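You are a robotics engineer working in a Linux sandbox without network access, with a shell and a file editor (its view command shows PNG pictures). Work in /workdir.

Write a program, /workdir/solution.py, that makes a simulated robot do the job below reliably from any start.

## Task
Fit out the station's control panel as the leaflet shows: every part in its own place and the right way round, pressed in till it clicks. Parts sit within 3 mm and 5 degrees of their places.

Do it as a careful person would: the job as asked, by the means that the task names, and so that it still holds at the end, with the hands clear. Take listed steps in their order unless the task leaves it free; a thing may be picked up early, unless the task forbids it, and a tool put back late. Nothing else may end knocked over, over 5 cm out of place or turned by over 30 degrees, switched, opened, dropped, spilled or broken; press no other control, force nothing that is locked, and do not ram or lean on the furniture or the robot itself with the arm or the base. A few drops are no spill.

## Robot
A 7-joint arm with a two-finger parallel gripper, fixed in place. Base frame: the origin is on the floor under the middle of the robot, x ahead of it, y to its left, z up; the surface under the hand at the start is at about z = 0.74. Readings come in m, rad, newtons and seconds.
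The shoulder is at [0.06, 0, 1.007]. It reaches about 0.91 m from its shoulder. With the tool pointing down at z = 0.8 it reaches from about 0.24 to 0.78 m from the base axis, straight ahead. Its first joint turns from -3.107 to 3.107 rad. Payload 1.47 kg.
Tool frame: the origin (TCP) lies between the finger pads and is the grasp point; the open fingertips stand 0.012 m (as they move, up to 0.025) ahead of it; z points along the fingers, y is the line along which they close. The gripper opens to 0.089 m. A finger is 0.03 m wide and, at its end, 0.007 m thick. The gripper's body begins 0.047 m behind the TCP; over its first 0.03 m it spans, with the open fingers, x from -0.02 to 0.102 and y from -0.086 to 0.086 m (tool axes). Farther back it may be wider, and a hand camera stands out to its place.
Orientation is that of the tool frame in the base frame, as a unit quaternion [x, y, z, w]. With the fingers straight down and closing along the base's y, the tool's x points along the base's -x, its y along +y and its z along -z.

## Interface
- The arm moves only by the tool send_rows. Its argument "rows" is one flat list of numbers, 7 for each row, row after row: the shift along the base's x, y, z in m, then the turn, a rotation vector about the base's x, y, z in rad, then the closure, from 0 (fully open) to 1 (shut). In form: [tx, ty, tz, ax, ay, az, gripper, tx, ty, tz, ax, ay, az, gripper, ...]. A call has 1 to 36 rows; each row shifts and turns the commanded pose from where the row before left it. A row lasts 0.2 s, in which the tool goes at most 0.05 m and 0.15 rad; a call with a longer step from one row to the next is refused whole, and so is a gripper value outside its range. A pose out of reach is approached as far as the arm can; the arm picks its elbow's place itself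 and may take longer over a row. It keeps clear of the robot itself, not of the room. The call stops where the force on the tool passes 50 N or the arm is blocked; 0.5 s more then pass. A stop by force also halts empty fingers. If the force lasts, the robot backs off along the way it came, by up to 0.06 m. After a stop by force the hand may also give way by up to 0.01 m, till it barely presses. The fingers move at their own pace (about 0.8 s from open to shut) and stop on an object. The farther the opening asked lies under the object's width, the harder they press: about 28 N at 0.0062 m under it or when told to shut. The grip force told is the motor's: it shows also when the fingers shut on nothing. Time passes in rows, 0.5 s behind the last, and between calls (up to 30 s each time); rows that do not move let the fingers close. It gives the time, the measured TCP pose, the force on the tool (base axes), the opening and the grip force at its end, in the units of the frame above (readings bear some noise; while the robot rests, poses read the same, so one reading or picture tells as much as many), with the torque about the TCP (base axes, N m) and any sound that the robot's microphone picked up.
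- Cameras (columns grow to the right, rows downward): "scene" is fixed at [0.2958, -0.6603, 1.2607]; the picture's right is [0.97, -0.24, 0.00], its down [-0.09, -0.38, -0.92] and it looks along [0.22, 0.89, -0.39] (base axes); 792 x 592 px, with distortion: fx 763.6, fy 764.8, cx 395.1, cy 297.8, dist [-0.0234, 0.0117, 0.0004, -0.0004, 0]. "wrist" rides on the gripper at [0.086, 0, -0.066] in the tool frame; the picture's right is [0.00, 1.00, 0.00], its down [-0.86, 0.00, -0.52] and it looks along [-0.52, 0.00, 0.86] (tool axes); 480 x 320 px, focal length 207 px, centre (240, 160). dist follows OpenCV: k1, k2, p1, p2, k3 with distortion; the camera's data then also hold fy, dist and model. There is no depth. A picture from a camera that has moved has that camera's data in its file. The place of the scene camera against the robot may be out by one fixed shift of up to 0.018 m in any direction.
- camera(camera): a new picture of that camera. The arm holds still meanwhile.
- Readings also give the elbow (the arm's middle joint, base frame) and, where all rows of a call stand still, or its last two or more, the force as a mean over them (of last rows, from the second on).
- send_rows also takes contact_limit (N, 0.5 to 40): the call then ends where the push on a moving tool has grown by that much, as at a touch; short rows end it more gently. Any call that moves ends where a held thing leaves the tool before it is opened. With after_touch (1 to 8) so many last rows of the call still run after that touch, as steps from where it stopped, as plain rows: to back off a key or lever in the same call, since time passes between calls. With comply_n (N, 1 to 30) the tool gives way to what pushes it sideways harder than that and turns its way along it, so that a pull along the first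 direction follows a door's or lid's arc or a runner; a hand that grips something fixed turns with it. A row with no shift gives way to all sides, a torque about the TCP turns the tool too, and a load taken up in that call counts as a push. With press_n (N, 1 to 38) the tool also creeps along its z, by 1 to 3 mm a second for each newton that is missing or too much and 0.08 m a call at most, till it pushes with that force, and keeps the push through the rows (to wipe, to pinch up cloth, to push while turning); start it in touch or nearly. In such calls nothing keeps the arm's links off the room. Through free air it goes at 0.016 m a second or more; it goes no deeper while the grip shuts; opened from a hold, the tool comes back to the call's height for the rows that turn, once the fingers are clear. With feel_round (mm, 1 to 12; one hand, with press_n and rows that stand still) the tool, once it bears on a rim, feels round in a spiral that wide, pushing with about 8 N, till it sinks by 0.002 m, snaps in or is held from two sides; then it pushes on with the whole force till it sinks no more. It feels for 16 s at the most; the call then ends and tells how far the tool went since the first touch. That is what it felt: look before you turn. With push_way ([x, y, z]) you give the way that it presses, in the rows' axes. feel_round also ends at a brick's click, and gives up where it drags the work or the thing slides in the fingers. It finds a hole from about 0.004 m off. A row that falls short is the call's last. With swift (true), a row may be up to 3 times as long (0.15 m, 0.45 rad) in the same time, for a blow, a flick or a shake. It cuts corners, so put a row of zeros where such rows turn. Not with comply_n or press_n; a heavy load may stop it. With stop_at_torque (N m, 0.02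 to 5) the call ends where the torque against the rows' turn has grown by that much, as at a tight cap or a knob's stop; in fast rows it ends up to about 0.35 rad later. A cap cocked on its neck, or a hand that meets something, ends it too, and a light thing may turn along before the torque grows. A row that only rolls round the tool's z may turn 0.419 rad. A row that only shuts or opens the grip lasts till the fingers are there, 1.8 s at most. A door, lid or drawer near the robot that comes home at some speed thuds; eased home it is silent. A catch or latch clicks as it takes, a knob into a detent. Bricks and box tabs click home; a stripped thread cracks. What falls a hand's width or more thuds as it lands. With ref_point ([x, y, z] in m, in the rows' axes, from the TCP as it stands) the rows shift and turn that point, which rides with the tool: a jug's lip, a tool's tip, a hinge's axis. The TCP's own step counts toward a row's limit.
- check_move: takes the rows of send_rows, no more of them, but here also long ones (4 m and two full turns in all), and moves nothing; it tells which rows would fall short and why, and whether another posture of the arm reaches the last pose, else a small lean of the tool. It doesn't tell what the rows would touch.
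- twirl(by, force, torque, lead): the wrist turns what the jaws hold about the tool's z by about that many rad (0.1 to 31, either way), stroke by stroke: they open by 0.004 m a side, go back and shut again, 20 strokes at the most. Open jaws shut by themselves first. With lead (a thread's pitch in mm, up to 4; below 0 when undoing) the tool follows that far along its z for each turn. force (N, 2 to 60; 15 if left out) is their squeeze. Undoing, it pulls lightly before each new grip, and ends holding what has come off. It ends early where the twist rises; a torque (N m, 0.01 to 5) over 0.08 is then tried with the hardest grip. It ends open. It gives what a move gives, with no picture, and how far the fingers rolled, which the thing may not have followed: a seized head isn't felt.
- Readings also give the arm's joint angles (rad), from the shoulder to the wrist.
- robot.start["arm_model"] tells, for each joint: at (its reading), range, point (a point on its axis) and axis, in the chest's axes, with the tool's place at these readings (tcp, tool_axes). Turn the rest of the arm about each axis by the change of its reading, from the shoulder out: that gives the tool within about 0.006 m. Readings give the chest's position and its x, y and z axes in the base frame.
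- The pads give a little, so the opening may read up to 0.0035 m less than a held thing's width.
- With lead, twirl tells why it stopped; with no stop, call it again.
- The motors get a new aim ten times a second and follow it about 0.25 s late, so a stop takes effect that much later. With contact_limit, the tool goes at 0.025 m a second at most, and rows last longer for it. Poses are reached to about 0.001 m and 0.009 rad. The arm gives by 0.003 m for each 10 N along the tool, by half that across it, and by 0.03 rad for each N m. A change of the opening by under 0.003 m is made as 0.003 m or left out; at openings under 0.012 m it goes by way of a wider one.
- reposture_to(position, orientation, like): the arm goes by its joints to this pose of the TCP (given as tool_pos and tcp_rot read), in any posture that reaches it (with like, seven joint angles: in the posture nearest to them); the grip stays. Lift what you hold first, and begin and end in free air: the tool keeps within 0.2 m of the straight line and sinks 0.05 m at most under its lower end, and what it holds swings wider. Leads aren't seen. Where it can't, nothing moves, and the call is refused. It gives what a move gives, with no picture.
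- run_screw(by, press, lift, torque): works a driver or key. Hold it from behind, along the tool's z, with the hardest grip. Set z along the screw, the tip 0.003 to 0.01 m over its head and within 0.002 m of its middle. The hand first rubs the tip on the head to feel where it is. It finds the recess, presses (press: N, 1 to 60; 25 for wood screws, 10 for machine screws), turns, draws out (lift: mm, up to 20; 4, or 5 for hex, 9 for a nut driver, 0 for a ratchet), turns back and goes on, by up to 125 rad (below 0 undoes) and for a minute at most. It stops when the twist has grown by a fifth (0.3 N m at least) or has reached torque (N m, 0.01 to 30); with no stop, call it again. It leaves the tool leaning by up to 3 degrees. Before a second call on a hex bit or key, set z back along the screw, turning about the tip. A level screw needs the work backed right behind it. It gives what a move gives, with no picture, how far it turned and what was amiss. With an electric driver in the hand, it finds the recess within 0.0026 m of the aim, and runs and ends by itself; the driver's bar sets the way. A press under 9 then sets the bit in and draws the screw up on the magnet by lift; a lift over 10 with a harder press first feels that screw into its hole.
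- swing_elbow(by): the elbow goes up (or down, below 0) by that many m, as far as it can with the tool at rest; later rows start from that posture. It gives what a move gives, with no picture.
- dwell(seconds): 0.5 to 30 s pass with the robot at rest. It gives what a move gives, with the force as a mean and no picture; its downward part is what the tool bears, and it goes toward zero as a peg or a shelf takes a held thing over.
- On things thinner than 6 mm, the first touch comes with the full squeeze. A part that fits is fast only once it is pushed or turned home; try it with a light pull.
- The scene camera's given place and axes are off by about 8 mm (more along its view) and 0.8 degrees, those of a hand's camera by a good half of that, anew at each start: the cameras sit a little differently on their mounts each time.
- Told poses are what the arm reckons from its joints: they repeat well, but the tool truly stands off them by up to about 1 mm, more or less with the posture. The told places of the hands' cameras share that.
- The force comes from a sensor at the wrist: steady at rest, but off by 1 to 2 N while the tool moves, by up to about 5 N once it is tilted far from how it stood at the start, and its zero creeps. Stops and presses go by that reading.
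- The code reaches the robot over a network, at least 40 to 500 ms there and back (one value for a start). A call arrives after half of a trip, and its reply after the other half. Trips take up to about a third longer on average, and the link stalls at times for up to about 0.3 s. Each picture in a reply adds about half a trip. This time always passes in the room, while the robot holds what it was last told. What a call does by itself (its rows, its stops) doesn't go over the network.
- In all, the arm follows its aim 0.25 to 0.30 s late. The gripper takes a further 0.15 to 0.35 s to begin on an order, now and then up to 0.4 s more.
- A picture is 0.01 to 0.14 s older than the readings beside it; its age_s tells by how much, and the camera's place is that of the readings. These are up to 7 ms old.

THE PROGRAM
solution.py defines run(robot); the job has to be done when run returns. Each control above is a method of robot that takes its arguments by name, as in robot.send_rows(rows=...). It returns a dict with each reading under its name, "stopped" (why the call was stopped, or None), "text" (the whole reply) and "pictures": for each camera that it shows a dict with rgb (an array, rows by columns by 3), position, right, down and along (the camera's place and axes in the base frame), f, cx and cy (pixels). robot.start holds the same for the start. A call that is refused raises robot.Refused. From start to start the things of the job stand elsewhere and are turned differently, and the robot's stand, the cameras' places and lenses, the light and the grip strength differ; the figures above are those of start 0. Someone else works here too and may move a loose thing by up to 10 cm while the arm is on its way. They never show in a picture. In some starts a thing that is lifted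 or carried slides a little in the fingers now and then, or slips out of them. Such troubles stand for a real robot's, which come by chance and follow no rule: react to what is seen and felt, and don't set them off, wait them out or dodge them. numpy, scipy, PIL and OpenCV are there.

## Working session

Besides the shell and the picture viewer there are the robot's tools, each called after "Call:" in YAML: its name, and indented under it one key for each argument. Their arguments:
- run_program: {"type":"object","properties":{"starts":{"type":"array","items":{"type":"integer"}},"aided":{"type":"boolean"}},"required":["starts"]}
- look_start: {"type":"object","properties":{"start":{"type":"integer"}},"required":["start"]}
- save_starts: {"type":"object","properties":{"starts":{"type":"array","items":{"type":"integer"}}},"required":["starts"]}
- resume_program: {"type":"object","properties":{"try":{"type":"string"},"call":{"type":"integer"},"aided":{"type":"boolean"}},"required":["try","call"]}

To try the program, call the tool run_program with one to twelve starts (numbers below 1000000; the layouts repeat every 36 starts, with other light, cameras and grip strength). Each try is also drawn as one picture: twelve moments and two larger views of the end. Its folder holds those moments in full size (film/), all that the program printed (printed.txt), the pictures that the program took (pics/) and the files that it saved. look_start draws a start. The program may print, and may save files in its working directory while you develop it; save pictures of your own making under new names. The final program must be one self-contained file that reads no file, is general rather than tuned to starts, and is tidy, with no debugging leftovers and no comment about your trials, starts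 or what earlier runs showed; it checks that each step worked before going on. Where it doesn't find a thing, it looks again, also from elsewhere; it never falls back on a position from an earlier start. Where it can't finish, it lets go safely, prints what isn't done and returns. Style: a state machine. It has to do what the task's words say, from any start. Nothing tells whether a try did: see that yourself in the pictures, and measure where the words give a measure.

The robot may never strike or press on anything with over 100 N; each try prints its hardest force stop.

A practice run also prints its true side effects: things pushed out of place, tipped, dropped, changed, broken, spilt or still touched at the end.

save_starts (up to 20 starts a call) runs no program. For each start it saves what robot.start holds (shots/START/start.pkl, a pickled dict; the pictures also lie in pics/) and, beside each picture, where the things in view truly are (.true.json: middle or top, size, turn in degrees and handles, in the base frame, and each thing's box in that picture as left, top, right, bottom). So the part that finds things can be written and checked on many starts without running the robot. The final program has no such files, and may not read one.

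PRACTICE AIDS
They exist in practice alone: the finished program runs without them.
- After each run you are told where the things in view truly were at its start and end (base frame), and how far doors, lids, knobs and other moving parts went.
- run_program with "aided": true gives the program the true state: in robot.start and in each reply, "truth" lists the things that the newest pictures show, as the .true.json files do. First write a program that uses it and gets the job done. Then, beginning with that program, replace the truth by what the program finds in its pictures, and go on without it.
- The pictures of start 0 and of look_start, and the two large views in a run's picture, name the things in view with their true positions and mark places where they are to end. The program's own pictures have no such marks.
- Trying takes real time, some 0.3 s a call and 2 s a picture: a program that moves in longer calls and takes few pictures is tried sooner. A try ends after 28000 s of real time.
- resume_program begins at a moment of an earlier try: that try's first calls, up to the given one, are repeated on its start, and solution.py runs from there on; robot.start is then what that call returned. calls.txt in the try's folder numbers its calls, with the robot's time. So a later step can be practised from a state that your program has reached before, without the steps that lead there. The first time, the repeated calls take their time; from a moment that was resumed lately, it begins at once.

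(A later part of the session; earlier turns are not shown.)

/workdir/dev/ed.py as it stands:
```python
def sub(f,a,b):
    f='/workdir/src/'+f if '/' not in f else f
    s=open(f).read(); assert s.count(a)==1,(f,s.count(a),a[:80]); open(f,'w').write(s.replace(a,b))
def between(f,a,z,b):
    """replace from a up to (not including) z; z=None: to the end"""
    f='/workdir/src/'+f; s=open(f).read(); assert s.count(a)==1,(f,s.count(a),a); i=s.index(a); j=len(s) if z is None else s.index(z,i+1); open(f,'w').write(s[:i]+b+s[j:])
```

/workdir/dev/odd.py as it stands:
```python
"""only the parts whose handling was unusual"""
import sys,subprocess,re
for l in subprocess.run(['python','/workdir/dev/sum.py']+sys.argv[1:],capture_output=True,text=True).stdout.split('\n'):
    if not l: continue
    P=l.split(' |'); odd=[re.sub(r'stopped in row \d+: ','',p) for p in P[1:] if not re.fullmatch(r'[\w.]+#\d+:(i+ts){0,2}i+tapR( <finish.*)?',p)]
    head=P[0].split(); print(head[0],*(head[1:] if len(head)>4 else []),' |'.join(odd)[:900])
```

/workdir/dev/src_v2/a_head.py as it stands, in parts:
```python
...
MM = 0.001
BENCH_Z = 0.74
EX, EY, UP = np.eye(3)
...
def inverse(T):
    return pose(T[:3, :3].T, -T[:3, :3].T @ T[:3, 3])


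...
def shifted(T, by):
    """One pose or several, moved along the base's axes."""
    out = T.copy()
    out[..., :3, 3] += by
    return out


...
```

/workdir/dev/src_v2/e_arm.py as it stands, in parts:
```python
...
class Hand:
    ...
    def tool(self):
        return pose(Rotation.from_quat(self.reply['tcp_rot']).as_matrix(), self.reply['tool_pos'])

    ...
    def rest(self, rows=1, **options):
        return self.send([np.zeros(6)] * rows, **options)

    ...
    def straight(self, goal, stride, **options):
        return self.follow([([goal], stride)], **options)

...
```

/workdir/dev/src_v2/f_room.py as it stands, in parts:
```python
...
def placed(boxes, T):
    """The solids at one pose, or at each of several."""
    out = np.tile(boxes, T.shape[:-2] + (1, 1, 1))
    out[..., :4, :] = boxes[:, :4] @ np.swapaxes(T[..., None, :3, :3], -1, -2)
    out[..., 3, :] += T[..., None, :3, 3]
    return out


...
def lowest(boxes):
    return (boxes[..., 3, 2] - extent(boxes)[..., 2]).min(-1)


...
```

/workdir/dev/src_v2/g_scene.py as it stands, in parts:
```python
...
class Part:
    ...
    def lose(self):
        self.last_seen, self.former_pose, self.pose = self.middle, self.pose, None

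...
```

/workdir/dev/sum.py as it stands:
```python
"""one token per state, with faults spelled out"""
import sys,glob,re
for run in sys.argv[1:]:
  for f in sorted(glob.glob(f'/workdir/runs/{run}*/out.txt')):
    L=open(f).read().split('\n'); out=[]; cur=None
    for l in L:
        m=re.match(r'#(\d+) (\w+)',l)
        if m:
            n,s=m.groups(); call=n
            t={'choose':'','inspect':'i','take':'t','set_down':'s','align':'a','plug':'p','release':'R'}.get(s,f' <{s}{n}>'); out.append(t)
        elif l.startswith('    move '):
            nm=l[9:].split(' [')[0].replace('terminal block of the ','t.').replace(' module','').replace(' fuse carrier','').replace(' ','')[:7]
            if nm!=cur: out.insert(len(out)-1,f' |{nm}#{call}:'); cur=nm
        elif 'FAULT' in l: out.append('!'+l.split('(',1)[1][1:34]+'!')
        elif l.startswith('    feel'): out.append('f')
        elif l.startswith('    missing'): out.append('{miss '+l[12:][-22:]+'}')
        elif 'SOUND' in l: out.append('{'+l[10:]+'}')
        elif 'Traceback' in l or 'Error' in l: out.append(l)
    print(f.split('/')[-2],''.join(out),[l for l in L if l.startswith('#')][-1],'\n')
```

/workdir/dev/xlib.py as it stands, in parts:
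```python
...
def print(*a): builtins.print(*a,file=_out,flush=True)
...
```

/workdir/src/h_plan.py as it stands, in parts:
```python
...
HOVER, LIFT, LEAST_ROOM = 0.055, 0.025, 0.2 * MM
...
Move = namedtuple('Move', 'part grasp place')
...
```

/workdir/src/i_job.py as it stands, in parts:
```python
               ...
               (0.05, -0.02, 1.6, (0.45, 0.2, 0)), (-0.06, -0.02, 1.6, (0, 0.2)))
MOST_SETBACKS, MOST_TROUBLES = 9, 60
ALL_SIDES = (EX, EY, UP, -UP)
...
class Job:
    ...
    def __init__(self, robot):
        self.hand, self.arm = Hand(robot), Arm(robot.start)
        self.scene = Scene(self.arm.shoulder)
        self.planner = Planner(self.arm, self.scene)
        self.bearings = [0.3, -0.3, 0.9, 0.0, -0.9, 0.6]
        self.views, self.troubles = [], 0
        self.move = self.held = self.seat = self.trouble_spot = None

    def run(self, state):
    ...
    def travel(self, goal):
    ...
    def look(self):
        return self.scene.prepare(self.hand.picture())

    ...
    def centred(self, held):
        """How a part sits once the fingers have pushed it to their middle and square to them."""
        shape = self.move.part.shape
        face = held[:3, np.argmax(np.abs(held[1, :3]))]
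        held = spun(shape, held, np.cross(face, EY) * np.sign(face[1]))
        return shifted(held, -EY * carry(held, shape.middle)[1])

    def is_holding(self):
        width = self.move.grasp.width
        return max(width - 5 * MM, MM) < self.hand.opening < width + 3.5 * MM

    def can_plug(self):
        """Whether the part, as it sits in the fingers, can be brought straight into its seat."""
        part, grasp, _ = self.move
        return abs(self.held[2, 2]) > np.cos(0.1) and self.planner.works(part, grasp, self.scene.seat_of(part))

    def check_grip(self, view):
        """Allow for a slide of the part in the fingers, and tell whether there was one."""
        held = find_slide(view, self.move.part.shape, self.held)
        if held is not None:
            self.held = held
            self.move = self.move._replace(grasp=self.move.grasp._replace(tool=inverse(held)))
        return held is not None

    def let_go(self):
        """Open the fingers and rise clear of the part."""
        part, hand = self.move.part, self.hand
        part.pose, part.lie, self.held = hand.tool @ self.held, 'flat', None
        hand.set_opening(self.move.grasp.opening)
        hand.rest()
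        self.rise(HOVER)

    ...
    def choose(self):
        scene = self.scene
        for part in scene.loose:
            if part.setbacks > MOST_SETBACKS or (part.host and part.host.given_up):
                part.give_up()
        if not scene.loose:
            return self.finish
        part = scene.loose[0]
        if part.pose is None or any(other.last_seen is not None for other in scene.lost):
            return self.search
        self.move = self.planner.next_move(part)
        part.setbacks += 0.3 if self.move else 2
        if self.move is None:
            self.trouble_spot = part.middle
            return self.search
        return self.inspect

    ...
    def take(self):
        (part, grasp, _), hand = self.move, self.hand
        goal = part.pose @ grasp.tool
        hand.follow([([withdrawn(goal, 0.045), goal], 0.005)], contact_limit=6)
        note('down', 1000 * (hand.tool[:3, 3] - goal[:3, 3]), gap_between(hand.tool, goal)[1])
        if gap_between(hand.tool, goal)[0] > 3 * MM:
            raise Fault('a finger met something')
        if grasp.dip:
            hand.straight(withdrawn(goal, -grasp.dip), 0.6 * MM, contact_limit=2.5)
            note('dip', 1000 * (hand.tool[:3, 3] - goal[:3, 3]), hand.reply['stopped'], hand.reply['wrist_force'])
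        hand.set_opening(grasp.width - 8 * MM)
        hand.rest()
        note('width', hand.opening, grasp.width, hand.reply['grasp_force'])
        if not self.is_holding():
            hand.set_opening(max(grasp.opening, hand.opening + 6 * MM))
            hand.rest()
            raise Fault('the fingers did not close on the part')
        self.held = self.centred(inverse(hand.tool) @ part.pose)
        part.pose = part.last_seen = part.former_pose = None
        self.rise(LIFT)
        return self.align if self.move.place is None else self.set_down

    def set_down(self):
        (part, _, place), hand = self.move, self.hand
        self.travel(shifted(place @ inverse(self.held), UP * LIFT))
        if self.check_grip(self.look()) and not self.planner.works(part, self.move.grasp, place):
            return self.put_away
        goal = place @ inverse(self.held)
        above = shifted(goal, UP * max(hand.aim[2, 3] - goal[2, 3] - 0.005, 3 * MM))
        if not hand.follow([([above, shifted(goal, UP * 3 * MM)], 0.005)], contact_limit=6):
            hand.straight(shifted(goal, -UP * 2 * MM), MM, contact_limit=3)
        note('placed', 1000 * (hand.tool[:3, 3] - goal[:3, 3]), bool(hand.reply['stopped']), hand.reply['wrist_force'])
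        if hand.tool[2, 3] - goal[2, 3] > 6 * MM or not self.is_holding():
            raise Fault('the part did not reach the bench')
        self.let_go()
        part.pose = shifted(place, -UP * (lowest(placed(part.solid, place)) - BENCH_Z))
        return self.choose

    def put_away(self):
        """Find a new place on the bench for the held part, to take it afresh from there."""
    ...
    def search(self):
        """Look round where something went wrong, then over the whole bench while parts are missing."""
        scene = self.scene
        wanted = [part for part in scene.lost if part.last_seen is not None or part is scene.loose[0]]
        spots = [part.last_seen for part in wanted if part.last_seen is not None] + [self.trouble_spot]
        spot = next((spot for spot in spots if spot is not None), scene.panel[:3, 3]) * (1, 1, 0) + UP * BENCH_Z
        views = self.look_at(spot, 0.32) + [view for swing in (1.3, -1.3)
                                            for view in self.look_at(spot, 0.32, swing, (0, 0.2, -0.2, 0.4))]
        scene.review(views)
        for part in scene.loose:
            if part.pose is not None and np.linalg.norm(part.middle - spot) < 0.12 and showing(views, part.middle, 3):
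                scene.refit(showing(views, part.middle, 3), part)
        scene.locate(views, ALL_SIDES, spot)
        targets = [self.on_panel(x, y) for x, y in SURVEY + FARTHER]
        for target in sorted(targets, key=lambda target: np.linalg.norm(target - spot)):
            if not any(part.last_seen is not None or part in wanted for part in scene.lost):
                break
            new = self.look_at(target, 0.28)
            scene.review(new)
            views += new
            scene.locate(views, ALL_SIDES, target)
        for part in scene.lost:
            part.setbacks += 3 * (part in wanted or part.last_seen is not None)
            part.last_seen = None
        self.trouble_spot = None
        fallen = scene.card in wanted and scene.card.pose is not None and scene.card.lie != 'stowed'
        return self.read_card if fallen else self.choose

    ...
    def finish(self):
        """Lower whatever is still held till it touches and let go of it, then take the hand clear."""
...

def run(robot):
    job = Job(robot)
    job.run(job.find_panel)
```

```bash
cd /workdir && cat > dev/after.py <<'E'
import sys,glob
for a in sys.argv[1:]:
    r,n=a.split(':'); L=open(f'runs/{r[:3]}_start{r[3:]}/out.txt').read().split('\n'); k=[i for i,l in enumerate(L) if l.startswith('#') and int(l[1:].split()[0])<int(n)][-1]
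    print(a,[l.strip()[:52] for l in L[k:k+14] if any(w in l for w in('#','placed','touch','refit','FAULT','grip'))][:7])
E
python dev/after.py 02143:636 02470:126 02584:241 02474:485 02260:254 02156:492 02140:141 02260:549
```

```text
02143:636 ['#634 set_down t=1410 real=717', 'grip 5.82 [6.42 0.307 -7.209] 12.81 [0.64 0.58 0.55 ', '#636 put_away t=1415 real=719', '#636 set_down t=1415 real=720', 'grip 0.33 [-0.112 0.048 -0.031] -0.62 [0.76 0.67 0.4', 'placed [-0.377 0.796 1.529] True [-1 0.1 1.1]', '#642 choose t=1426 real=725']
02470:126 ['#124 set_down t=293 real=332', 'grip 2.71 [-4.034 0.056 -8.037] 3.70 [0.57 0.59 0.43', 'placed [-0.325 0.069 -1.555] False [-0.1 0.3 -1.1]', '#130 choose t=305 real=340', '#130 inspect t=305 real=340', 'refit input module flat [0.002 0.004] [0 0 1] 2.50 0', '#133 take t=314 real=345']
02584:241 ['#239 set_down t=542 real=366', 'grip 0.77 [-0.117 0.294 0.186] -0.30 [0.49 0.42 0.38', 'placed [0.165 0.091 -0.531] True [0.6 -1.3 0.8]', '#245 choose t=556 real=374', '#245 inspect t=556 real=374', 'refit end module flat [0.004 0.001] [0 0 1] 2.33 0.9', '#248 take t=564 real=378']
02474:485 ['#483 set_down t=1052 real=674', 'grip? [0.38 0.38 0.22 0.41 0.41 0.4 0.18 0.37 0.4]', 'placed [-0.211 0.047 0.631] True [-1.1 -0.3 5.2]', '#489 choose t=1067 real=684', '#489 inspect t=1067 real=684', 'refit relay 3 flat [0.003 0.021] [0 0 1] 2.75 0.90', '#496 take t=1082 real=691']
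02260:254 ['#252 set_down t=554 real=376', 'grip? [0.28 0.22 0.1 0.36 0.26 0.33 0.34 0.25 0.38]', 'placed [0.085 0.368 2.342] True [0.4 -0.1 0.9]', '#258 choose t=568 real=384', '#258 inspect t=568 real=384', 'refit end module flat [0.01 0.01] [0 0 1] 2.72 0.96', '#260 choose t=574 real=387']
02156:492 ['#490 set_down t=1066 real=534', 'grip 5.59 [-0.091 0.015 -5.505] -4.22 [0.37 0.49 0.5', 'placed [0.502 0.28 -2.123] False [0.9 -0.4 -0.5]', '#496 choose t=1078 real=541', '#496 inspect t=1078 real=542', 'refit terminal block of the output module flat [0.00', '#498 choose t=1082 real=544']
02140:141 ['#139 set_down t=310 real=203', 'grip? [0.48 0.56 0.24 0.27 0.24 0.16 0.31 0.31 0.3]', 'placed [0.262 -0.215 4.731] True [0.2 0.4 0.1]', '#144 choose t=320 real=208', '#144 inspect t=320 real=209', 'refit input module flat [0.006 0.046] [-0 -1 -0] 2.6', '#146 choose t=324 real=211']
02260:549 ['#547 align t=1146 real=668', 'grip 1.99 [-0.095 -0.228 -1.739] 2.50 [0.8 0.9 0.34]', 'grip 3.89 [0.138 -0.148 -2.661] -1.68 [0.74 0.89 0.3', '#551 plug t=1151 real=671', 'touch [-1.049 -0.032 7.644] False', '#557 release t=1161 real=676']
```

```bash
cd /workdir && python - <<'E'
import sys; sys.path.insert(0,'dev')
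from ed import *
sub('i_job.py',"MOST_SETBACKS, MOST_TROUBLES = 9, 60","MOST_SETBACKS, MOST_TROUBLES = 18, 80")
sub('i_job.py',"self.views, self.troubles = [], 0","self.views, self.troubles, self.snagged = [], 0, False")
sub('i_job.py',"part.setbacks += 0.3 if self.move else 2","part.setbacks += 0.3 if self.move else 3")
sub('i_job.py',"part.setbacks += 3 * (part in wanted","part.setbacks += 4 * (part in wanted")
sub('i_job.py',"        self.held = self.centred(inverse(hand.tool) @ part.pose)\n","        self.held, self.snagged = self.centred(inverse(hand.tool) @ part.pose), False\n")
sub('i_job.py','''    def set_down(self):
        (part, _, place), hand = self.move, self.hand
        self.travel(shifted(place @ inverse(self.held), UP * LIFT))
''','''    def set_down(self):
        """Lower the part till it touches.  One that has snagged before may hang lower than it seems to."""
        (part, _, place), hand = self.move, self.hand
        self.travel(shifted(place @ inverse(self.held), UP * (2 * LIFT if self.snagged else LIFT)))
''')
sub('i_job.py',"""        if hand.tool[2, 3] - goal[2, 3] > 6 * MM or not self.is_holding():
""","""        early = hand.tool[2, 3] - goal[2, 3] > 6 * MM
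        if (early and not self.snagged) or not self.is_holding():
""")
sub('i_job.py',"""        part.pose = shifted(place, -UP * (lowest(placed(part.solid, place)) - BENCH_Z))
""","""        part.pose = shifted(place, -UP * (lowest(placed(part.solid, place)) - BENCH_Z))
        if early:
            part.lose()
""")
sub('i_job.py',"""        self.check_grip(self.look())
        again = self.move.place is None and self.move.part.setbacks < 3 and self.can_plug()
        return self.align if again else self.put_away
""","""        self.check_grip(self.look())
        again, self.snagged = self.move.place is None and not self.snagged and self.can_plug(), True
        return self.align if again else self.put_away
""")
E
grep -n "setbacks" src/*.py; sed -n '/def recover/,/def finish/p' src/i_job.py
```

```text
src/g_scene.py:17:        self.setbacks = self.misses = self.alarms = 0
src/i_job.py:177:            if part.setbacks > MOST_SETBACKS or (part.host and part.host.given_up):
src/i_job.py:185:        part.setbacks += 0.3 if self.move else 3
src/i_job.py:251:        part.setbacks += 0.5
src/i_job.py:253:        if place is None or part.setbacks > 2 * MOST_SETBACKS:
src/i_job.py:313:        part.setbacks, part.misses = part.setbacks + 0.7, part.misses + 1
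src/i_job.py:316:        return self.align if again and part.setbacks < MOST_SETBACKS else self.put_away
src/i_job.py:353:            part.setbacks += 4 * (part in wanted or part.last_seen is not None)
src/i_job.py:378:            self.move.part.setbacks += 0.7
    def recover(self):
        """After a fault: back off upward, and see whether and how the part is still held."""
        hand = self.hand
        self.troubles += 1
        if self.troubles > MOST_TROUBLES:
            return self.finish
        hand.rest(2)
        self.trouble_spot = hand.tool[:3, 3]
        if self.move:
            self.move.part.setbacks += 0.7
        if self.held is not None and not self.is_holding():
            self.move.part.last_seen, self.held = self.trouble_spot, None
        elif self.held is not None and self.move.place is not None:
            self.scene.shunned.append(self.move.place[:3, 3])
        hand.straight(shifted(hand.aim, UP * np.clip(BENCH_Z + 0.2 - hand.aim[2, 3], MM, 0.08)), 0.02)
        if self.held is None:
            return self.find_panel if self.scene.bench is None else self.search
        self.check_grip(self.look())
        again, self.snagged = self.move.place is None and not self.snagged and self.can_plug(), True
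        return self.align if again else self.put_away

    def finish(self):
```

```bash
cd /workdir && python - <<'E'
import sys; sys.path.insert(0,'dev')
from ed import *
sub('i_job.py',"""        if place is None or part.setbacks > 2 * MOST_SETBACKS:
            return self.finish
        self.move = Move(part, grasp, place)
        return self.set_down
""",'''        if place is None or part.setbacks > 2 * MOST_SETBACKS:
            return self.lay_down
        self.move = Move(part, grasp, place)
        return self.set_down

    def lay_down(self):
        """As a last resort, lower the held part where it is till it touches, and let go of it."""
        part, hand = self.move.part, self.hand
        height = lowest(placed(part.solid, hand.tool @ self.held)) - BENCH_Z
        hand.straight(shifted(hand.aim, -UP * (height + MM)), 0.004, contact_limit=4)
        self.let_go()
        part.lose()
        return self.choose
''')
sub('i_job.py',"""        if not scene.loose:
            return self.finish
""","""        if not scene.loose or self.troubles > MOST_TROUBLES:
            return self.finish
""")
sub('i_job.py',"""        if self.troubles > MOST_TROUBLES:
            return self.finish
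        hand.rest(2)
""","""        if self.troubles > MOST_TROUBLES:
            return self.finish if self.held is None else self.lay_down
        hand.rest(2)
""")
between('i_job.py','    def finish(self):','\n\ndef run(robot):','''    def finish(self):
        """Tell what is undone, and take the hand clear."""
        hand = self.hand
        undone = [part.name for part in self.scene.parts if not part.fitted]
        print('Not fitted: ' + ', '.join(undone) if undone else 'The panel is fitted out.')
        hand.straight(shifted(hand.aim, UP * np.clip(BENCH_Z + 0.25 - hand.aim[2, 3], MM, 0.15)), 0.03)
        return None
''')
E
tail -22 src/i_job.py; python dev/build.py dev
```

```text
            self.move.part.last_seen, self.held = self.trouble_spot, None
        elif self.held is not None and self.move.place is not None:
            self.scene.shunned.append(self.move.place[:3, 3])
        hand.straight(shifted(hand.aim, UP * np.clip(BENCH_Z + 0.2 - hand.aim[2, 3], MM, 0.08)), 0.02)
        if self.held is None:
            return self.find_panel if self.scene.bench is None else self.search
        self.check_grip(self.look())
        again, self.snagged = self.move.place is None and not self.snagged and self.can_plug(), True
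        return self.align if again else self.put_away

    def finish(self):
        """Tell what is undone, and take the hand clear."""
        hand = self.hand
        undone = [part.name for part in self.scene.parts if not part.fitted]
        print('Not fitted: ' + ', '.join(undone) if undone else 'The panel is fitted out.')
        hand.straight(shifted(hand.aim, UP * np.clip(BENCH_Z + 0.25 - hand.aim[2, 3], MM, 0.15)), 0.03)
        return None


def run(robot):
    job = Job(robot)
    job.run(job.find_panel)
```

Call:
run_program:
  starts: [81,92,93,94,95,96,97,98,99,100,101,102]

```text
start 81: the program ran to its end; ended at 1457 s after 716 calls; force stops 0; side effects: none; picture: runs/026_start81/film.png
truly, at the start (base frame, m): power module middle [0.142, 0.711, 0.761], turned -82.0 degrees; processor module middle [0.288, 0.37, 0.761], turned 111.0 degrees; input module middle [0.127, 0.598, 0.754], turned 39.0 degrees; output module middle [0.29, 0.57, 0.754], turned 146.0 degrees; analogue module middle [0.013, 0.568, 0.754], turned -55.0 degrees; end module middle [0.263, 0.738, 0.752], turned 108.0 degrees; orange terminal block middle [0.385, 0.191, 0.748], turned 65.0 degrees; green terminal block middle [0.715, 0.244, 0.748], turned 80.0 degrees; red terminal block middle [0.537, 0.194, 0.748], turned -127.0 degrees; blue terminal block middle [0.755, 0.048, 0.748], turned -2.0 degrees; memory card middle [0.385, 0.244, 0.76], turned -45.0 degrees; plug-in relay middle [0.532, 0.281, 0.751], turned -30.0 degrees; plug-in relay middle [0.743, 0.185, 0.751], turned -45.0 degrees; plug-in relay middle [0.693, 0.152, 0.751], turned 128.0 degrees; plug-in relay middle [0.537, 0.079, 0.751], turned 99.0 degrees; purple fuse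 carrier middle [0.636, 0.088, 0.747], turned 16.0 degrees
truly, at the end (base frame, m): power module middle [0.399, 0.516, 0.797], turned -45.0 degrees; processor module middle [0.43, 0.485, 0.799], turned -45.0 degrees; input module middle [0.456, 0.459, 0.796], turned -45.0 degrees; output module middle [0.477, 0.438, 0.796], turned -45.0 degrees; analogue module middle [0.499, 0.416, 0.797], turned -45.0 degrees; end module middle [0.518, 0.397, 0.784], turned -45.0 degrees; orange terminal block middle [0.402, 0.52, 0.834], turned -45.0 degrees; green terminal block middle [0.46, 0.462, 0.834], turned -44.0 degrees; red terminal block middle [0.481, 0.441, 0.834], turned -45.0 degrees; blue terminal block middle [0.502, 0.42, 0.834], turned -45.0 degrees; memory card middle [0.434, 0.489, 0.837], turned -45.0 degrees; plug-in relay middle [0.391, 0.385, 0.792], turned -45.0 degrees; plug-in relay middle [0.332, 0.445, 0.792], turned -45.0 degrees; plug-in relay middle [0.361, 0.415, 0.792], turned -45.0 degrees; plug-in relay middle [0.302, 0.474, 0.792], turned -45.0 degrees; purple fuse carrier middle [0.428, 0.349, 0.781], turned -45.0 degrees
The panel is fitted out.

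start 92: the program ran to its end; ended at 1523 s after 675 calls; force stops 0; side effects: none; picture: runs/026_start92/film.png
truly, at the start (base frame, m): power module middle [0.297, 0.441, 0.761], turned 71.0 degrees; processor module middle [0.204, 0.554, 0.761], turned -55.0 degrees; input module middle [0.373, 0.688, 0.754], turned -50.0 degrees; output module middle [0.205, 0.343, 0.754], turned 95.0 degrees; analogue module middle [0.343, 0.214, 0.754], turned 106.0 degrees; end module middle [0.21, 0.653, 0.752], turned -144.0 degrees; orange terminal block middle [0.631, 0.229, 0.748], turned 8.0 degrees; green terminal block middle [0.563, 0.031, 0.748], turned -121.0 degrees; red terminal block middle [0.553, 0.154, 0.748], turned -147.0 degrees; blue terminal block middle [0.627, -0.041, 0.748], turned -81.0 degrees; memory card middle [0.421, 0.138, 0.76], turned -45.0 degrees; plug-in relay middle [0.787, 0.181, 0.751], turned -171.0 degrees; plug-in relay middle [0.688, 0.267, 0.751], turned -38.0 degrees; plug-in relay middle [0.672, 0.171, 0.751], turned 159.0 degrees; plug-in relay middle [0.727, 0.216, 0.751], turned 47.0 degrees; purple fuse carrier middle [0.495, 0.083, 0.747], turned 80.0 degrees
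truly, at the end (base frame, m): power module middle [0.434, 0.41, 0.796], turned -45.0 degrees; processor module middle [0.465, 0.379, 0.799], turned -45.0 degrees; input module middle [0.492, 0.353, 0.796], turned -45.0 degrees; output module middle [0.513, 0.331, 0.796], turned -45.0 degrees; analogue module middle [0.534, 0.31, 0.796], turned -45.0 degrees; end module middle [0.554, 0.29, 0.783], turned -45.0 degrees; orange terminal block middle [0.438, 0.414, 0.834], turned -45.0 degrees; green terminal block middle [0.495, 0.356, 0.834], turned -45.0 degrees; red terminal block middle [0.516, 0.335, 0.834], turned -45.0 degrees; blue terminal block middle [0.537, 0.314, 0.834], turned -45.0 degrees; memory card middle [0.469, 0.383, 0.837], turned -45.0 degrees; plug-in relay middle [0.397, 0.309, 0.792], turned -45.0 degrees; plug-in relay middle [0.426, 0.279, 0.792], turned -45.0 degrees; plug-in relay middle [0.367, 0.339, 0.792], turned -45.0 degrees; plug-in relay middle [0.337, 0.368, 0.792], turned -45.0 degrees; purple fuse carrier middle [0.463, 0.242, 0.781], turned -45.0 degrees
The panel is fitted out.

start 93: the program ran to its end; ended at 1440 s after 634 calls; force stops 0; side effects: none; picture: runs/026_start93/film.png
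truly, at the start (base frame, m): power module middle [0.11, 0.473, 0.761], turned -152.0 degrees; processor module middle [0.197, 0.392, 0.761], turned -58.0 degrees; input module middle [0.27, 0.528, 0.754], turned 52.0 degrees; output module middle [0.164, 0.591, 0.754], turned 35.0 degrees; analogue module middle [0.052, 0.664, 0.754], turned 147.0 degrees; end module middle [0.215, 0.308, 0.752], turned -176.0 degrees; orange terminal block middle [0.549, -0.002, 0.748], turned -101.0 degrees; green terminal block middle [0.504, 0.166, 0.748], turned 123.0 degrees; red terminal block middle [0.74, 0.277, 0.748], turned -156.0 degrees; blue terminal block middle [0.565, 0.324, 0.748], turned 143.0 degrees; memory card middle [0.35, 0.209, 0.76], turned -45.0 degrees; plug-in relay middle [0.283, 0.26, 0.751], turned -152.0 degrees; plug-in relay middle [0.326, 0.183, 0.751], turned -169.0 degrees; plug-in relay middle [0.536, 0.257, 0.751], turned -39.0 degrees; plug-in relay middle [0.62, 0.111, 0.751], turned 117.0 degrees; purple fuse carrier middle [0.601, 0.184, 0.747], turned -55.0 degrees
truly, at the end (base frame, m): power module middle [0.363, 0.481, 0.797], turned -45.0 degrees; processor module middle [0.395, 0.45, 0.799], turned -45.0 degrees; input module middle [0.421, 0.423, 0.796], turned -45.0 degrees; output module middle [0.442, 0.402, 0.797], turned -45.0 degrees; analogue module middle [0.463, 0.381, 0.796], turned -45.0 degrees; end module middle [0.483, 0.361, 0.784], turned -45.0 degrees; orange terminal block middle [0.367, 0.484, 0.834], turned -45.0 degrees; green terminal block middle [0.424, 0.427, 0.834], turned -45.0 degrees; red terminal block middle [0.445, 0.406, 0.834], turned -45.0 degrees; blue terminal block middle [0.467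, 0.385, 0.834], turned -45.0 degrees; memory card middle [0.398, 0.454, 0.837], turned -45.0 degrees; plug-in relay middle [0.296, 0.409, 0.792], turned -45.0 degrees; plug-in relay middle [0.356, 0.35, 0.792], turned -45.0 degrees; plug-in relay middle [0.326, 0.38, 0.792], turned -45.0 degrees; plug-in relay middle [0.267, 0.439, 0.792], turned -45.0 degrees; purple fuse carrier middle [0.392, 0.313, 0.781], turned -45.0 degrees
The panel is fitted out.

start 94: the program ran to its end; ended at 1493 s after 668 calls; force stops 0; side effects: none; picture: runs/026_start94/film.png
truly, at the start (base frame, m): power module middle [0.589, 0.138, 0.761], turned 102.0 degrees; processor module middle [0.478, 0.217, 0.761], turned -64.0 degrees; input module middle [0.424, 0.029, 0.754], turned 96.0 degrees; output module middle [0.348, 0.041, 0.754], turned -167.0 degrees; analogue module middle [0.701, -0.014, 0.754], turned 180.0 degrees; end module middle [0.362, 0.171, 0.752], turned -97.0 degrees; orange terminal block middle [0.428, -0.044, 0.748], turned 170.0 degrees; green terminal block middle [0.384, -0.104, 0.748], turned 162.0 degrees; red terminal block middle [0.684, -0.41, 0.748], turned -83.0 degrees; blue terminal block middle [0.523, -0.425, 0.748], turned 110.0 degrees; memory card middle [0.395, -0.2, 0.76], turned -90.0 degrees; plug-in relay middle [0.345, -0.421, 0.751], turned 97.0 degrees; plug-in relay middle [0.508, -0.332, 0.751], turned 23.0 degrees; plug-in relay middle [0.401, -0.332, 0.751], turned 150.0 degrees; plug-in relay middle [0.611, -0.474, 0.751], turned -89.0 degrees; purple fuse carrier middle [0.492, -0.557, 0.747], turned 60.0 degrees
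truly, at the end (base frame, m): power module middle [0.597, -0.017, 0.797], turned -90.0 degrees; processor module middle [0.597, -0.061, 0.799], turned -90.0 degrees; input module middle [0.597, -0.098, 0.797], turned -90.0 degrees; output module middle [0.597, -0.128, 0.796], turned -90.0 degrees; analogue module middle [0.597, -0.158, 0.797], turned -90.0 degrees; end module middle [0.597, -0.186, 0.784], turned -90.0 degrees; orange terminal block middle [0.601, -0.017, 0.834], turned -90.0 degrees; green terminal block middle [0.602, -0.098, 0.834], turned -90.0 degrees; red terminal block middle [0.602, -0.128, 0.834], turned -90.0 degrees; blue terminal block middle [0.602, -0.158, 0.834], turned -90.0 degrees; memory card middle [0.602, -0.061, 0.837], turned -90.0 degrees; plug-in relay middle [0.499, 0.022, 0.792], turned -90.0 degrees; plug-in relay middle [0.499, -0.104, 0.792], turned -90.0 degrees; plug-in relay middle [0.499, -0.062, 0.792], turned -90.0 degrees; plug-in relay middle [0.499, -0.02, 0.792], turned -90.0 degrees; purple fuse carrier middle [0.499, -0.156, 0.781], turned -90.0 degrees
The panel is fitted out.

start 95: the program ran to its end; ended at 1224 s after 608 calls; force stops 0; side effects: none; picture: runs/026_start95/film.png
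truly, at the start (base frame, m): power module middle [0.377, 0.363, 0.761], turned 41.0 degrees; processor module middle [0.598, 0.33, 0.761], turned 124.0 degrees; input module middle [0.468, 0.358, 0.754], turned 14.0 degrees; output module middle [0.366, 0.231, 0.754], turned 78.0 degrees; analogue module middle [0.518, 0.158, 0.754], turned 24.0 degrees; end module middle [0.377, 0.011, 0.752], turned -52.0 degrees; orange terminal block middle [0.388, -0.272, 0.748], turned 1.0 degrees; green terminal block middle [0.411, -0.547, 0.748], turned -15.0 degrees; red terminal block middle [0.638, -0.35, 0.748], turned -84.0 degrees; blue terminal block middle [0.374, -0.344, 0.748], turned 62.0 degrees; memory card middle [0.345, -0.15, 0.76], turned -90.0 degrees; plug-in relay middle [0.304, -0.456, 0.751], turned -112.0 degrees; plug-in relay middle [0.522, -0.426, 0.751], turned -165.0 degrees; plug-in relay middle [0.51, -0.291, 0.751], turned -21.0 degrees; plug-in relay middle [0.326, -0.229, 0.751], turned -88.0 degrees; purple fuse carrier middle [0.449, -0.238, 0.747], turned -178.0 degrees
truly, at the end (base frame, m): power module middle [0.547, 0.033, 0.797], turned -90.0 degrees; processor module middle [0.547, -0.011, 0.799], turned -90.0 degrees; input module middle [0.547, -0.048, 0.796], turned -90.0 degrees; output module middle [0.547, -0.078, 0.796], turned -90.0 degrees; analogue module middle [0.547, -0.108, 0.797], turned -90.0 degrees; end module middle [0.547, -0.136, 0.783], turned -90.0 degrees; orange terminal block middle [0.552, 0.033, 0.834], turned -90.0 degrees; green terminal block middle [0.552, -0.048, 0.834], turned -90.0 degrees; red terminal block middle [0.552, -0.078, 0.834], turned -91.0 degrees; blue terminal block middle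 [0.552, -0.108, 0.834], turned -90.0 degrees; memory card middle [0.552, -0.011, 0.837], turned -90.0 degrees; plug-in relay middle [0.449, 0.03, 0.792], turned -90.0 degrees; plug-in relay middle [0.449, -0.054, 0.792], turned -90.0 degrees; plug-in relay middle [0.449, -0.012, 0.792], turned -90.0 degrees; plug-in relay middle [0.449, 0.072, 0.792], turned -90.0 degrees; purple fuse carrier middle [0.449, -0.106, 0.781], turned -90.0 degrees
The panel is fitted out.

start 96: the program ran to its end; ended at 1619 s after 700 calls; force stops 0; side effects: none; picture: runs/026_start96/film.png
truly, at the start (base frame, m): power module middle [0.294, 0.459, 0.761], turned -60.0 degrees; processor module middle [0.376, 0.587, 0.761], turned 143.0 degrees; input module middle [0.197, 0.425, 0.754], turned 26.0 degrees; output module middle [0.288, 0.298, 0.754], turned -165.0 degrees; analogue module middle [0.222, 0.269, 0.754], turned -138.0 degrees; end module middle [0.084, 0.594, 0.752], turned 95.0 degrees; orange terminal block middle [0.336, 0.234, 0.748], turned -47.0 degrees; green terminal block middle [0.6, 0.088, 0.748], turned 81.0 degrees; red terminal block middle [0.602, 0.172, 0.748], turned 84.0 degrees; blue terminal block middle [0.566, -0.037, 0.748], turned -2.0 degrees; memory card middle [0.421, 0.138, 0.76], turned -45.0 degrees; plug-in relay middle [0.396, 0.21, 0.751], turned -2.0 degrees; plug-in relay middle [0.444, 0.16, 0.751], turned -52.0 degrees; plug-in relay middle [0.376, 0.126, 0.751], turned 20.0 degrees; plug-in relay middle [0.73, 0.056, 0.751], turned 140.0 degrees; purple fuse carrier middle [0.554, 0.412, 0.747], turned -125.0 degrees
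truly, at the end (base frame, m): power module middle [0.434, 0.41, 0.796], turned -45.0 degrees; processor module middle [0.465, 0.379, 0.799], turned -45.0 degrees; input module middle [0.491, 0.353, 0.796], turned -45.0 degrees; output module middle [0.513, 0.332, 0.796], turned -45.0 degrees; analogue module middle [0.534, 0.31, 0.796], turned -45.0 degrees; end module middle [0.554, 0.291, 0.784], turned -45.0 degrees; orange terminal block middle [0.438, 0.414, 0.834], turned -45.0 degrees; green terminal block middle [0.495, 0.357, 0.834], turned -45.0 degrees; red terminal block middle [0.516, 0.335, 0.834], turned -45.0 degrees; blue terminal block middle [0.537, 0.314, 0.834], turned -45.0 degrees; memory card middle [0.469, 0.383, 0.837], turned -45.0 degrees; plug-in relay middle [0.397, 0.309, 0.792], turned -45.0 degrees; plug-in relay middle [0.367, 0.339, 0.792], turned -45.0 degrees; plug-in relay middle [0.426, 0.279, 0.792], turned -45.0 degrees; plug-in relay middle [0.337, 0.368, 0.792], turned -45.0 degrees; purple fuse carrier middle [0.463, 0.242, 0.781], turned -45.0 degrees
The panel is fitted out.

start 97: the program ran to its end; ended at 1510 s after 701 calls; force stops 0; side effects: none; picture: runs/026_start97/film.png
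truly, at the start (base frame, m): power module middle [0.213, 0.551, 0.761], turned 106.0 degrees; processor module middle [0.067, 0.565, 0.761], turned -140.0 degrees; input module middle [0.432, 0.644, 0.754], turned -136.0 degrees; output module middle [0.286, 0.324, 0.754], turned 87.0 degrees; analogue module middle [0.24, 0.449, 0.754], turned -118.0 degrees; end module middle [0.272, 0.657, 0.752], turned -99.0 degrees; orange terminal block middle [0.723, 0.329, 0.748], turned -118.0 degrees; green terminal block middle [0.679, 0.369, 0.748], turned 44.0 degrees; red terminal block middle [0.689, 0.032, 0.748], turned -168.0 degrees; blue terminal block middle [0.655, 0.128, 0.748], turned -24.0 degrees; memory card middle [0.421, 0.209, 0.76], turned -45.0 degrees; plug-in relay middle [0.394, 0.272, 0.751], turned -172.0 degrees; plug-in relay middle [0.624, 0.295, 0.751], turned -150.0 degrees; plug-in relay middle [0.709, 0.179, 0.751], turned -47.0 degrees; plug-in relay middle [0.325, 0.212, 0.751], turned 112.0 degrees; purple fuse carrier middle [0.563, 0.181, 0.747], turned -159.0 degrees
truly, at the end (base frame, m): power module middle [0.434, 0.481, 0.797], turned -45.0 degrees; processor module middle [0.465, 0.45, 0.799], turned -45.0 degrees; input module middle [0.491, 0.424, 0.797], turned -45.0 degrees; output module middle [0.513, 0.402, 0.796], turned -45.0 degrees; analogue module middle [0.534, 0.381, 0.796], turned -45.0 degrees; end module middle [0.554, 0.361, 0.784], turned -45.0 degrees; orange terminal block middle [0.438, 0.484, 0.834], turned -45.0 degrees; green terminal block middle [0.495, 0.427, 0.834], turned -45.0 degrees; red terminal block middle [0.516, 0.406, 0.834], turned -45.0 degrees; blue terminal block middle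 [0.537, 0.384, 0.834], turned -45.0 degrees; memory card middle [0.469, 0.454, 0.837], turned -45.0 degrees; plug-in relay middle [0.367, 0.409, 0.792], turned -45.0 degrees; plug-in relay middle [0.396, 0.38, 0.793], turned -45.0 degrees; plug-in relay middle [0.426, 0.35, 0.792], turned -45.0 degrees; plug-in relay middle [0.337, 0.439, 0.792], turned -45.0 degrees; purple fuse carrier middle [0.463, 0.313, 0.781], turned -45.0 degrees
The panel is fitted out.

start 98: the program ran to its end; ended at 1514 s after 699 calls; force stops 0; side effects: none; picture: runs/026_start98/film.png
truly, at the start (base frame, m): power module middle [0.201, 0.637, 0.761], turned 66.0 degrees; processor module middle [0.318, 0.384, 0.761], turned 63.0 degrees; input module middle [0.086, 0.593, 0.754], turned 138.0 degrees; output module middle [0.302, 0.675, 0.754], turned -62.0 degrees; analogue module middle [0.271, 0.526, 0.754], turned -2.0 degrees; end module middle [0.246, 0.441, 0.752], turned -137.0 degrees; orange terminal block middle [0.876, 0.232, 0.748], turned -60.0 degrees; green terminal block middle [0.702, 0.231, 0.748], turned -61.0 degrees; red terminal block middle [0.712, 0.077, 0.748], turned -16.0 degrees; blue terminal block middle [0.764, 0.173, 0.748], turned -100.0 degrees; memory card middle [0.456, 0.244, 0.76], turned -45.0 degrees; plug-in relay middle [0.633, 0.096, 0.751], turned -143.0 degrees; plug-in relay middle [0.745, 0.002, 0.751], turned -48.0 degrees; plug-in relay middle [0.71, -0.041, 0.751], turned -16.0 degrees; plug-in relay middle [0.818, 0.289, 0.751], turned -13.0 degrees; purple fuse carrier middle [0.678, 0.162, 0.747], turned 168.0 degrees
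truly, at the end (base frame, m): power module middle [0.47, 0.516, 0.796], turned -45.0 degrees; processor module middle [0.501, 0.485, 0.799], turned -45.0 degrees; input module middle [0.527, 0.459, 0.797], turned -45.0 degrees; output module middle [0.548, 0.438, 0.796], turned -45.0 degrees; analogue module middle [0.569, 0.416, 0.796], turned -45.0 degrees; end module middle [0.589, 0.397, 0.784], turned -45.0 degrees; orange terminal block middle [0.473, 0.52, 0.834], turned -45.0 degrees; green terminal block middle [0.53, 0.462, 0.834], turned -45.0 degrees; red terminal block middle [0.551, 0.441, 0.834], turned -44.0 degrees; blue terminal block middle [0.573, 0.42, 0.834], turned -45.0 degrees; memory card middle [0.504, 0.489, 0.837], turned -45.0 degrees; plug-in relay middle [0.462, 0.385, 0.792], turned -45.0 degrees; plug-in relay middle [0.432, 0.415, 0.792], turned -45.0 degrees; plug-in relay middle [0.373, 0.474, 0.792], turned -45.0 degrees; plug-in relay middle [0.402, 0.445, 0.792], turned -45.0 degrees; purple fuse carrier middle [0.498, 0.349, 0.781], turned -45.0 degrees
The panel is fitted out.

start 99: the program ran to its end; ended at 1687 s after 727 calls; force stops 0; side effects: none; picture: runs/026_start99/film.png
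truly, at the start (base frame, m): power module middle [0.347, 0.735, 0.761], turned -178.0 degrees; processor module middle [0.225, 0.258, 0.761], turned -116.0 degrees; input module middle [0.515, 0.484, 0.754], turned -40.0 degrees; output module middle [0.339, 0.472, 0.754], turned 37.0 degrees; analogue module middle [0.209, 0.434, 0.754], turned 164.0 degrees; end module middle [0.152, 0.598, 0.752], turned -59.0 degrees; orange terminal block middle [0.579, 0.056, 0.748], turned -58.0 degrees; green terminal block middle [0.582, -0.054, 0.748], turned -20.0 degrees; red terminal block middle [0.691, 0.048, 0.748], turned -23.0 degrees; blue terminal block middle [0.536, 0.105, 0.748], turned -162.0 degrees; memory card middle [0.421, 0.138, 0.76], turned -45.0 degrees; plug-in relay middle [0.813, 0.015, 0.751], turned 65.0 degrees; plug-in relay middle [0.33, 0.196, 0.751], turned 36.0 degrees; plug-in relay middle [0.673, 0.115, 0.751], turned 76.0 degrees; plug-in relay middle [0.656, 0.323, 0.751], turned -178.0 degrees; purple fuse carrier middle [0.496, 0.03, 0.747], turned 144.0 degrees
truly, at the end (base frame, m): power module middle [0.434, 0.41, 0.796], turned -45.0 degrees; processor module middle [0.465, 0.379, 0.799], turned -45.0 degrees; input module middle [0.491, 0.353, 0.796], turned -45.0 degrees; output module middle [0.513, 0.331, 0.797], turned -45.0 degrees; analogue module middle [0.534, 0.31, 0.796], turned -45.0 degrees; end module middle [0.554, 0.29, 0.784], turned -45.0 degrees; orange terminal block middle [0.438, 0.414, 0.834], turned -45.0 degrees; green terminal block middle [0.495, 0.356, 0.834], turned -45.0 degrees; red terminal block middle [0.516, 0.335, 0.834], turned -45.0 degrees; blue terminal block middle [0.537,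 0.314, 0.834], turned -45.0 degrees; memory card middle [0.469, 0.383, 0.837], turned -45.0 degrees; plug-in relay middle [0.337, 0.368, 0.792], turned -45.0 degrees; plug-in relay middle [0.367, 0.339, 0.792], turned -45.0 degrees; plug-in relay middle [0.396, 0.309, 0.793], turned -45.0 degrees; plug-in relay middle [0.426, 0.279, 0.792], turned -45.0 degrees; purple fuse carrier middle [0.463, 0.242, 0.781], turned -45.0 degrees
The panel is fitted out.

start 100: the program ran to its end; ended at 1437 s after 668 calls; force stops 0; side effects: none; picture: runs/026_start100/film.png
truly, at the start (base frame, m): power module middle [0.283, 0.382, 0.761], turned 139.0 degrees; processor module middle [0.224, 0.793, 0.761], turned 65.0 degrees; input module middle [0.045, 0.568, 0.754], turned 175.0 degrees; output module middle [0.248, 0.555, 0.754], turned 56.0 degrees; analogue module middle [0.171, 0.477, 0.754], turned -122.0 degrees; end module middle [0.366, 0.641, 0.752], turned -93.0 degrees; orange terminal block middle [0.683, 0.27, 0.748], turned -175.0 degrees; green terminal block middle [0.584, 0.111, 0.748], turned 126.0 degrees; red terminal block middle [0.645, 0.16, 0.748], turned -155.0 degrees; blue terminal block middle [0.735, 0.365, 0.748], turned 25.0 degrees; memory card middle [0.385, 0.244, 0.76], turned -45.0 degrees; plug-in relay middle [0.585, 0.248, 0.751], turned 131.0 degrees; plug-in relay middle [0.741, 0.211, 0.751], turned -134.0 degrees; plug-in relay middle [0.545, 0.297, 0.751], turned 58.0 degrees; plug-in relay middle [0.491, 0.201, 0.751], turned 132.0 degrees; purple fuse carrier middle [0.553, 0.046, 0.747], turned -151.0 degrees
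truly, at the end (base frame, m): power module middle [0.399, 0.516, 0.796], turned -45.0 degrees; processor module middle [0.43, 0.485, 0.799], turned -45.0 degrees; input module middle [0.456, 0.459, 0.796], turned -45.0 degrees; output module middle [0.477, 0.438, 0.796], turned -45.0 degrees; analogue module middle [0.499, 0.416, 0.796], turned -45.0 degrees; end module middle [0.518, 0.397, 0.783], turned -45.0 degrees; orange terminal block middle [0.402, 0.52, 0.834], turned -45.0 degrees; green terminal block middle [0.46, 0.462, 0.834], turned -45.0 degrees; red terminal block middle [0.481, 0.441, 0.834], turned -45.0 degrees; blue terminal block middle [0.502, 0.42, 0.834], turned -45.0 degrees; memory card middle [0.434, 0.489, 0.837], turned -45.0 degrees; plug-in relay middle [0.361, 0.415, 0.792], turned -45.0 degrees; plug-in relay middle [0.332, 0.445, 0.792], turned -45.0 degrees; plug-in relay middle [0.391, 0.385, 0.792], turned -45.0 degrees; plug-in relay middle [0.302, 0.474, 0.792], turned -45.0 degrees; purple fuse carrier middle [0.428, 0.348, 0.781], turned -45.0 degrees
The panel is fitted out.

start 101: the program ran to its end; ended at 1296 s after 629 calls; force stops 0; side effects: none; picture: runs/026_start101/film.png
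truly, at the start (base frame, m): power module middle [0.328, 0.346, 0.761], turned 99.0 degrees; processor module middle [0.277, 0.576, 0.761], turned -131.0 degrees; input module middle [0.444, 0.647, 0.754], turned 1.0 degrees; output module middle [0.385, 0.727, 0.754], turned -66.0 degrees; analogue module middle [0.137, 0.6, 0.754], turned 134.0 degrees; end module middle [0.249, 0.466, 0.752], turned 166.0 degrees; orange terminal block middle [0.736, 0.314, 0.748], turned 174.0 degrees; green terminal block middle [0.604, 0.061, 0.748], turned 121.0 degrees; red terminal block middle [0.399, 0.3, 0.748], turned 0.0 degrees; blue terminal block middle [0.841, 0.128, 0.748], turned 31.0 degrees; memory card middle [0.456, 0.244, 0.76], turned -45.0 degrees; plug-in relay middle [0.693, 0.352, 0.751], turned -114.0 degrees; plug-in relay middle [0.691, 0.245, 0.751], turned 65.0 degrees; plug-in relay middle [0.778, 0.192, 0.751], turned 161.0 degrees; plug-in relay middle [0.606, 0.136, 0.751], turned 137.0 degrees; purple fuse carrier middle [0.503, 0.216, 0.747], turned 32.0 degrees
truly, at the end (base frame, m): power module middle [0.47, 0.516, 0.796], turned -45.0 degrees; processor module middle [0.501, 0.485, 0.799], turned -45.0 degrees; input module middle [0.527, 0.459, 0.796], turned -45.0 degrees; output module middle [0.548, 0.438, 0.796], turned -45.0 degrees; analogue module middle [0.569, 0.416, 0.796], turned -45.0 degrees; end module middle [0.589, 0.396, 0.784], turned -45.0 degrees; orange terminal block middle [0.473, 0.52, 0.834], turned -45.0 degrees; green terminal block middle [0.53, 0.462, 0.834], turned -46.0 degrees; red terminal block middle [0.552, 0.441, 0.834], turned -45.0 degrees; blue terminal block middle [0.573, 0.42, 0.834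], turned -45.0 degrees; memory card middle [0.504, 0.489, 0.837], turned -45.0 degrees; plug-in relay middle [0.402, 0.445, 0.792], turned -45.0 degrees; plug-in relay middle [0.432, 0.415, 0.792], turned -45.0 degrees; plug-in relay middle [0.462, 0.385, 0.792], turned -45.0 degrees; plug-in relay middle [0.373, 0.474, 0.792], turned -45.0 degrees; purple fuse carrier middle [0.499, 0.348, 0.781], turned -45.0 degrees
The panel is fitted out.

start 102: the program ran to its end; ended at 1423 s after 636 calls; force stops 0; side effects: none; picture: runs/026_start102/film.png
truly, at the start (base frame, m): power module middle [0.162, 0.429, 0.761], turned 162.0 degrees; processor module middle [0.198, 0.531, 0.761], turned 86.0 degrees; input module middle [0.124, 0.6, 0.754], turned 9.0 degrees; output module middle [0.066, 0.614, 0.754], turned -81.0 degrees; analogue module middle [0.092, 0.502, 0.754], turned -28.0 degrees; end module middle [0.37, 0.572, 0.752], turned 59.0 degrees; orange terminal block middle [0.321, 0.244, 0.748], turned 116.0 degrees; green terminal block middle [0.821, 0.154, 0.748], turned -113.0 degrees; red terminal block middle [0.632, 0.29, 0.748], turned -90.0 degrees; blue terminal block middle [0.712, 0.104, 0.748], turned -66.0 degrees; memory card middle [0.421, 0.209, 0.76], turned -45.0 degrees; plug-in relay middle [0.289, 0.302, 0.751], turned 55.0 degrees; plug-in relay middle [0.779, 0.319, 0.751], turned 63.0 degrees; plug-in relay middle [0.654, 0.227, 0.751], turned 90.0 degrees; plug-in relay middle [0.497, 0.16, 0.751], turned 55.0 degrees; purple fuse carrier middle [0.783, 0.07, 0.747], turned -29.0 degrees
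truly, at the end (base frame, m): power module middle [0.434, 0.481, 0.796], turned -45.0 degrees; processor module middle [0.465, 0.45, 0.799], turned -45.0 degrees; input module middle [0.492, 0.423, 0.796], turned -45.0 degrees; output module middle [0.513, 0.402, 0.796], turned -45.0 degrees; analogue module middle [0.534, 0.381, 0.796], turned -45.0 degrees; end module middle [0.554, 0.361, 0.784], turned -45.0 degrees; orange terminal block middle [0.438, 0.484, 0.834], turned -45.0 degrees; green terminal block middle [0.495, 0.427, 0.834], turned -45.0 degrees; red terminal block middle [0.517, 0.406, 0.834], turned -45.0 degrees; blue terminal block middle [0.538, 0.385, 0.834], turned -45.0 degrees; memory card middle [0.469, 0.453, 0.837], turned -45.0 degrees; plug-in relay middle [0.367, 0.409, 0.792], turned -45.0 degrees; plug-in relay middle [0.426, 0.35, 0.792], turned -45.0 degrees; plug-in relay middle [0.337, 0.439, 0.792], turned -45.0 degrees; plug-in relay middle [0.397, 0.38, 0.792], turned -45.0 degrees; purple fuse carrier middle [0.463, 0.313, 0.781], turned -45.0 degrees
The panel is fitted out.
```

```bash
cd /workdir; python dev/odd.py 026 | sed 's/<find_panel0> <survey4> <find_leaflet[0-9]*> <calibrate[0-9]*> <find_parts[0-9]*>//; s/<recover[0-9]*> //g; s/the held thing */slip/g' | cut -c1-400
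```

```text
026_start100  powerfl#34:it!the fingers did not close on the ! <search41>{miss power module -3.00}itsitapR |t.power#248:itsitsitap <try_pull286>apR
026_start101  
026_start102  
026_start81  relay4f#519:its!slip! <search527>itsits!slip! <search553>itsitapR
026_start92  
026_start93  
026_start94  
026_start95  
026_start96  t.power#222:itsitsitap <try_pull260>ap <try_pull271> <put_away273>sitapR |t.input#296:itsitap <try_pull322>apR |t.outpu#336:itsitap <try_pull361>apR |whitefl#579:its
026_start97  endflat#206:itsits!slip! <search225>itsitsitapR |relay1f#438:its!slip! <search446>itapR |relay4f#555:itsitsita!slip! <search590>itapR
026_start98  inputfl#115:itsi!the arm was blo! <search129>!the arm was blo! <search132>!the arm was blo! <search135>!the arm was blo! <search138>!the arm was blo! <search141>itapR
026_start99  endflat#217:itsita!slip! <search240>itapR |memoryc#404:it!slip! <search411>itapR |relay4f#543:itsits!slip! <search562> |relay4p#568:iiiits
```

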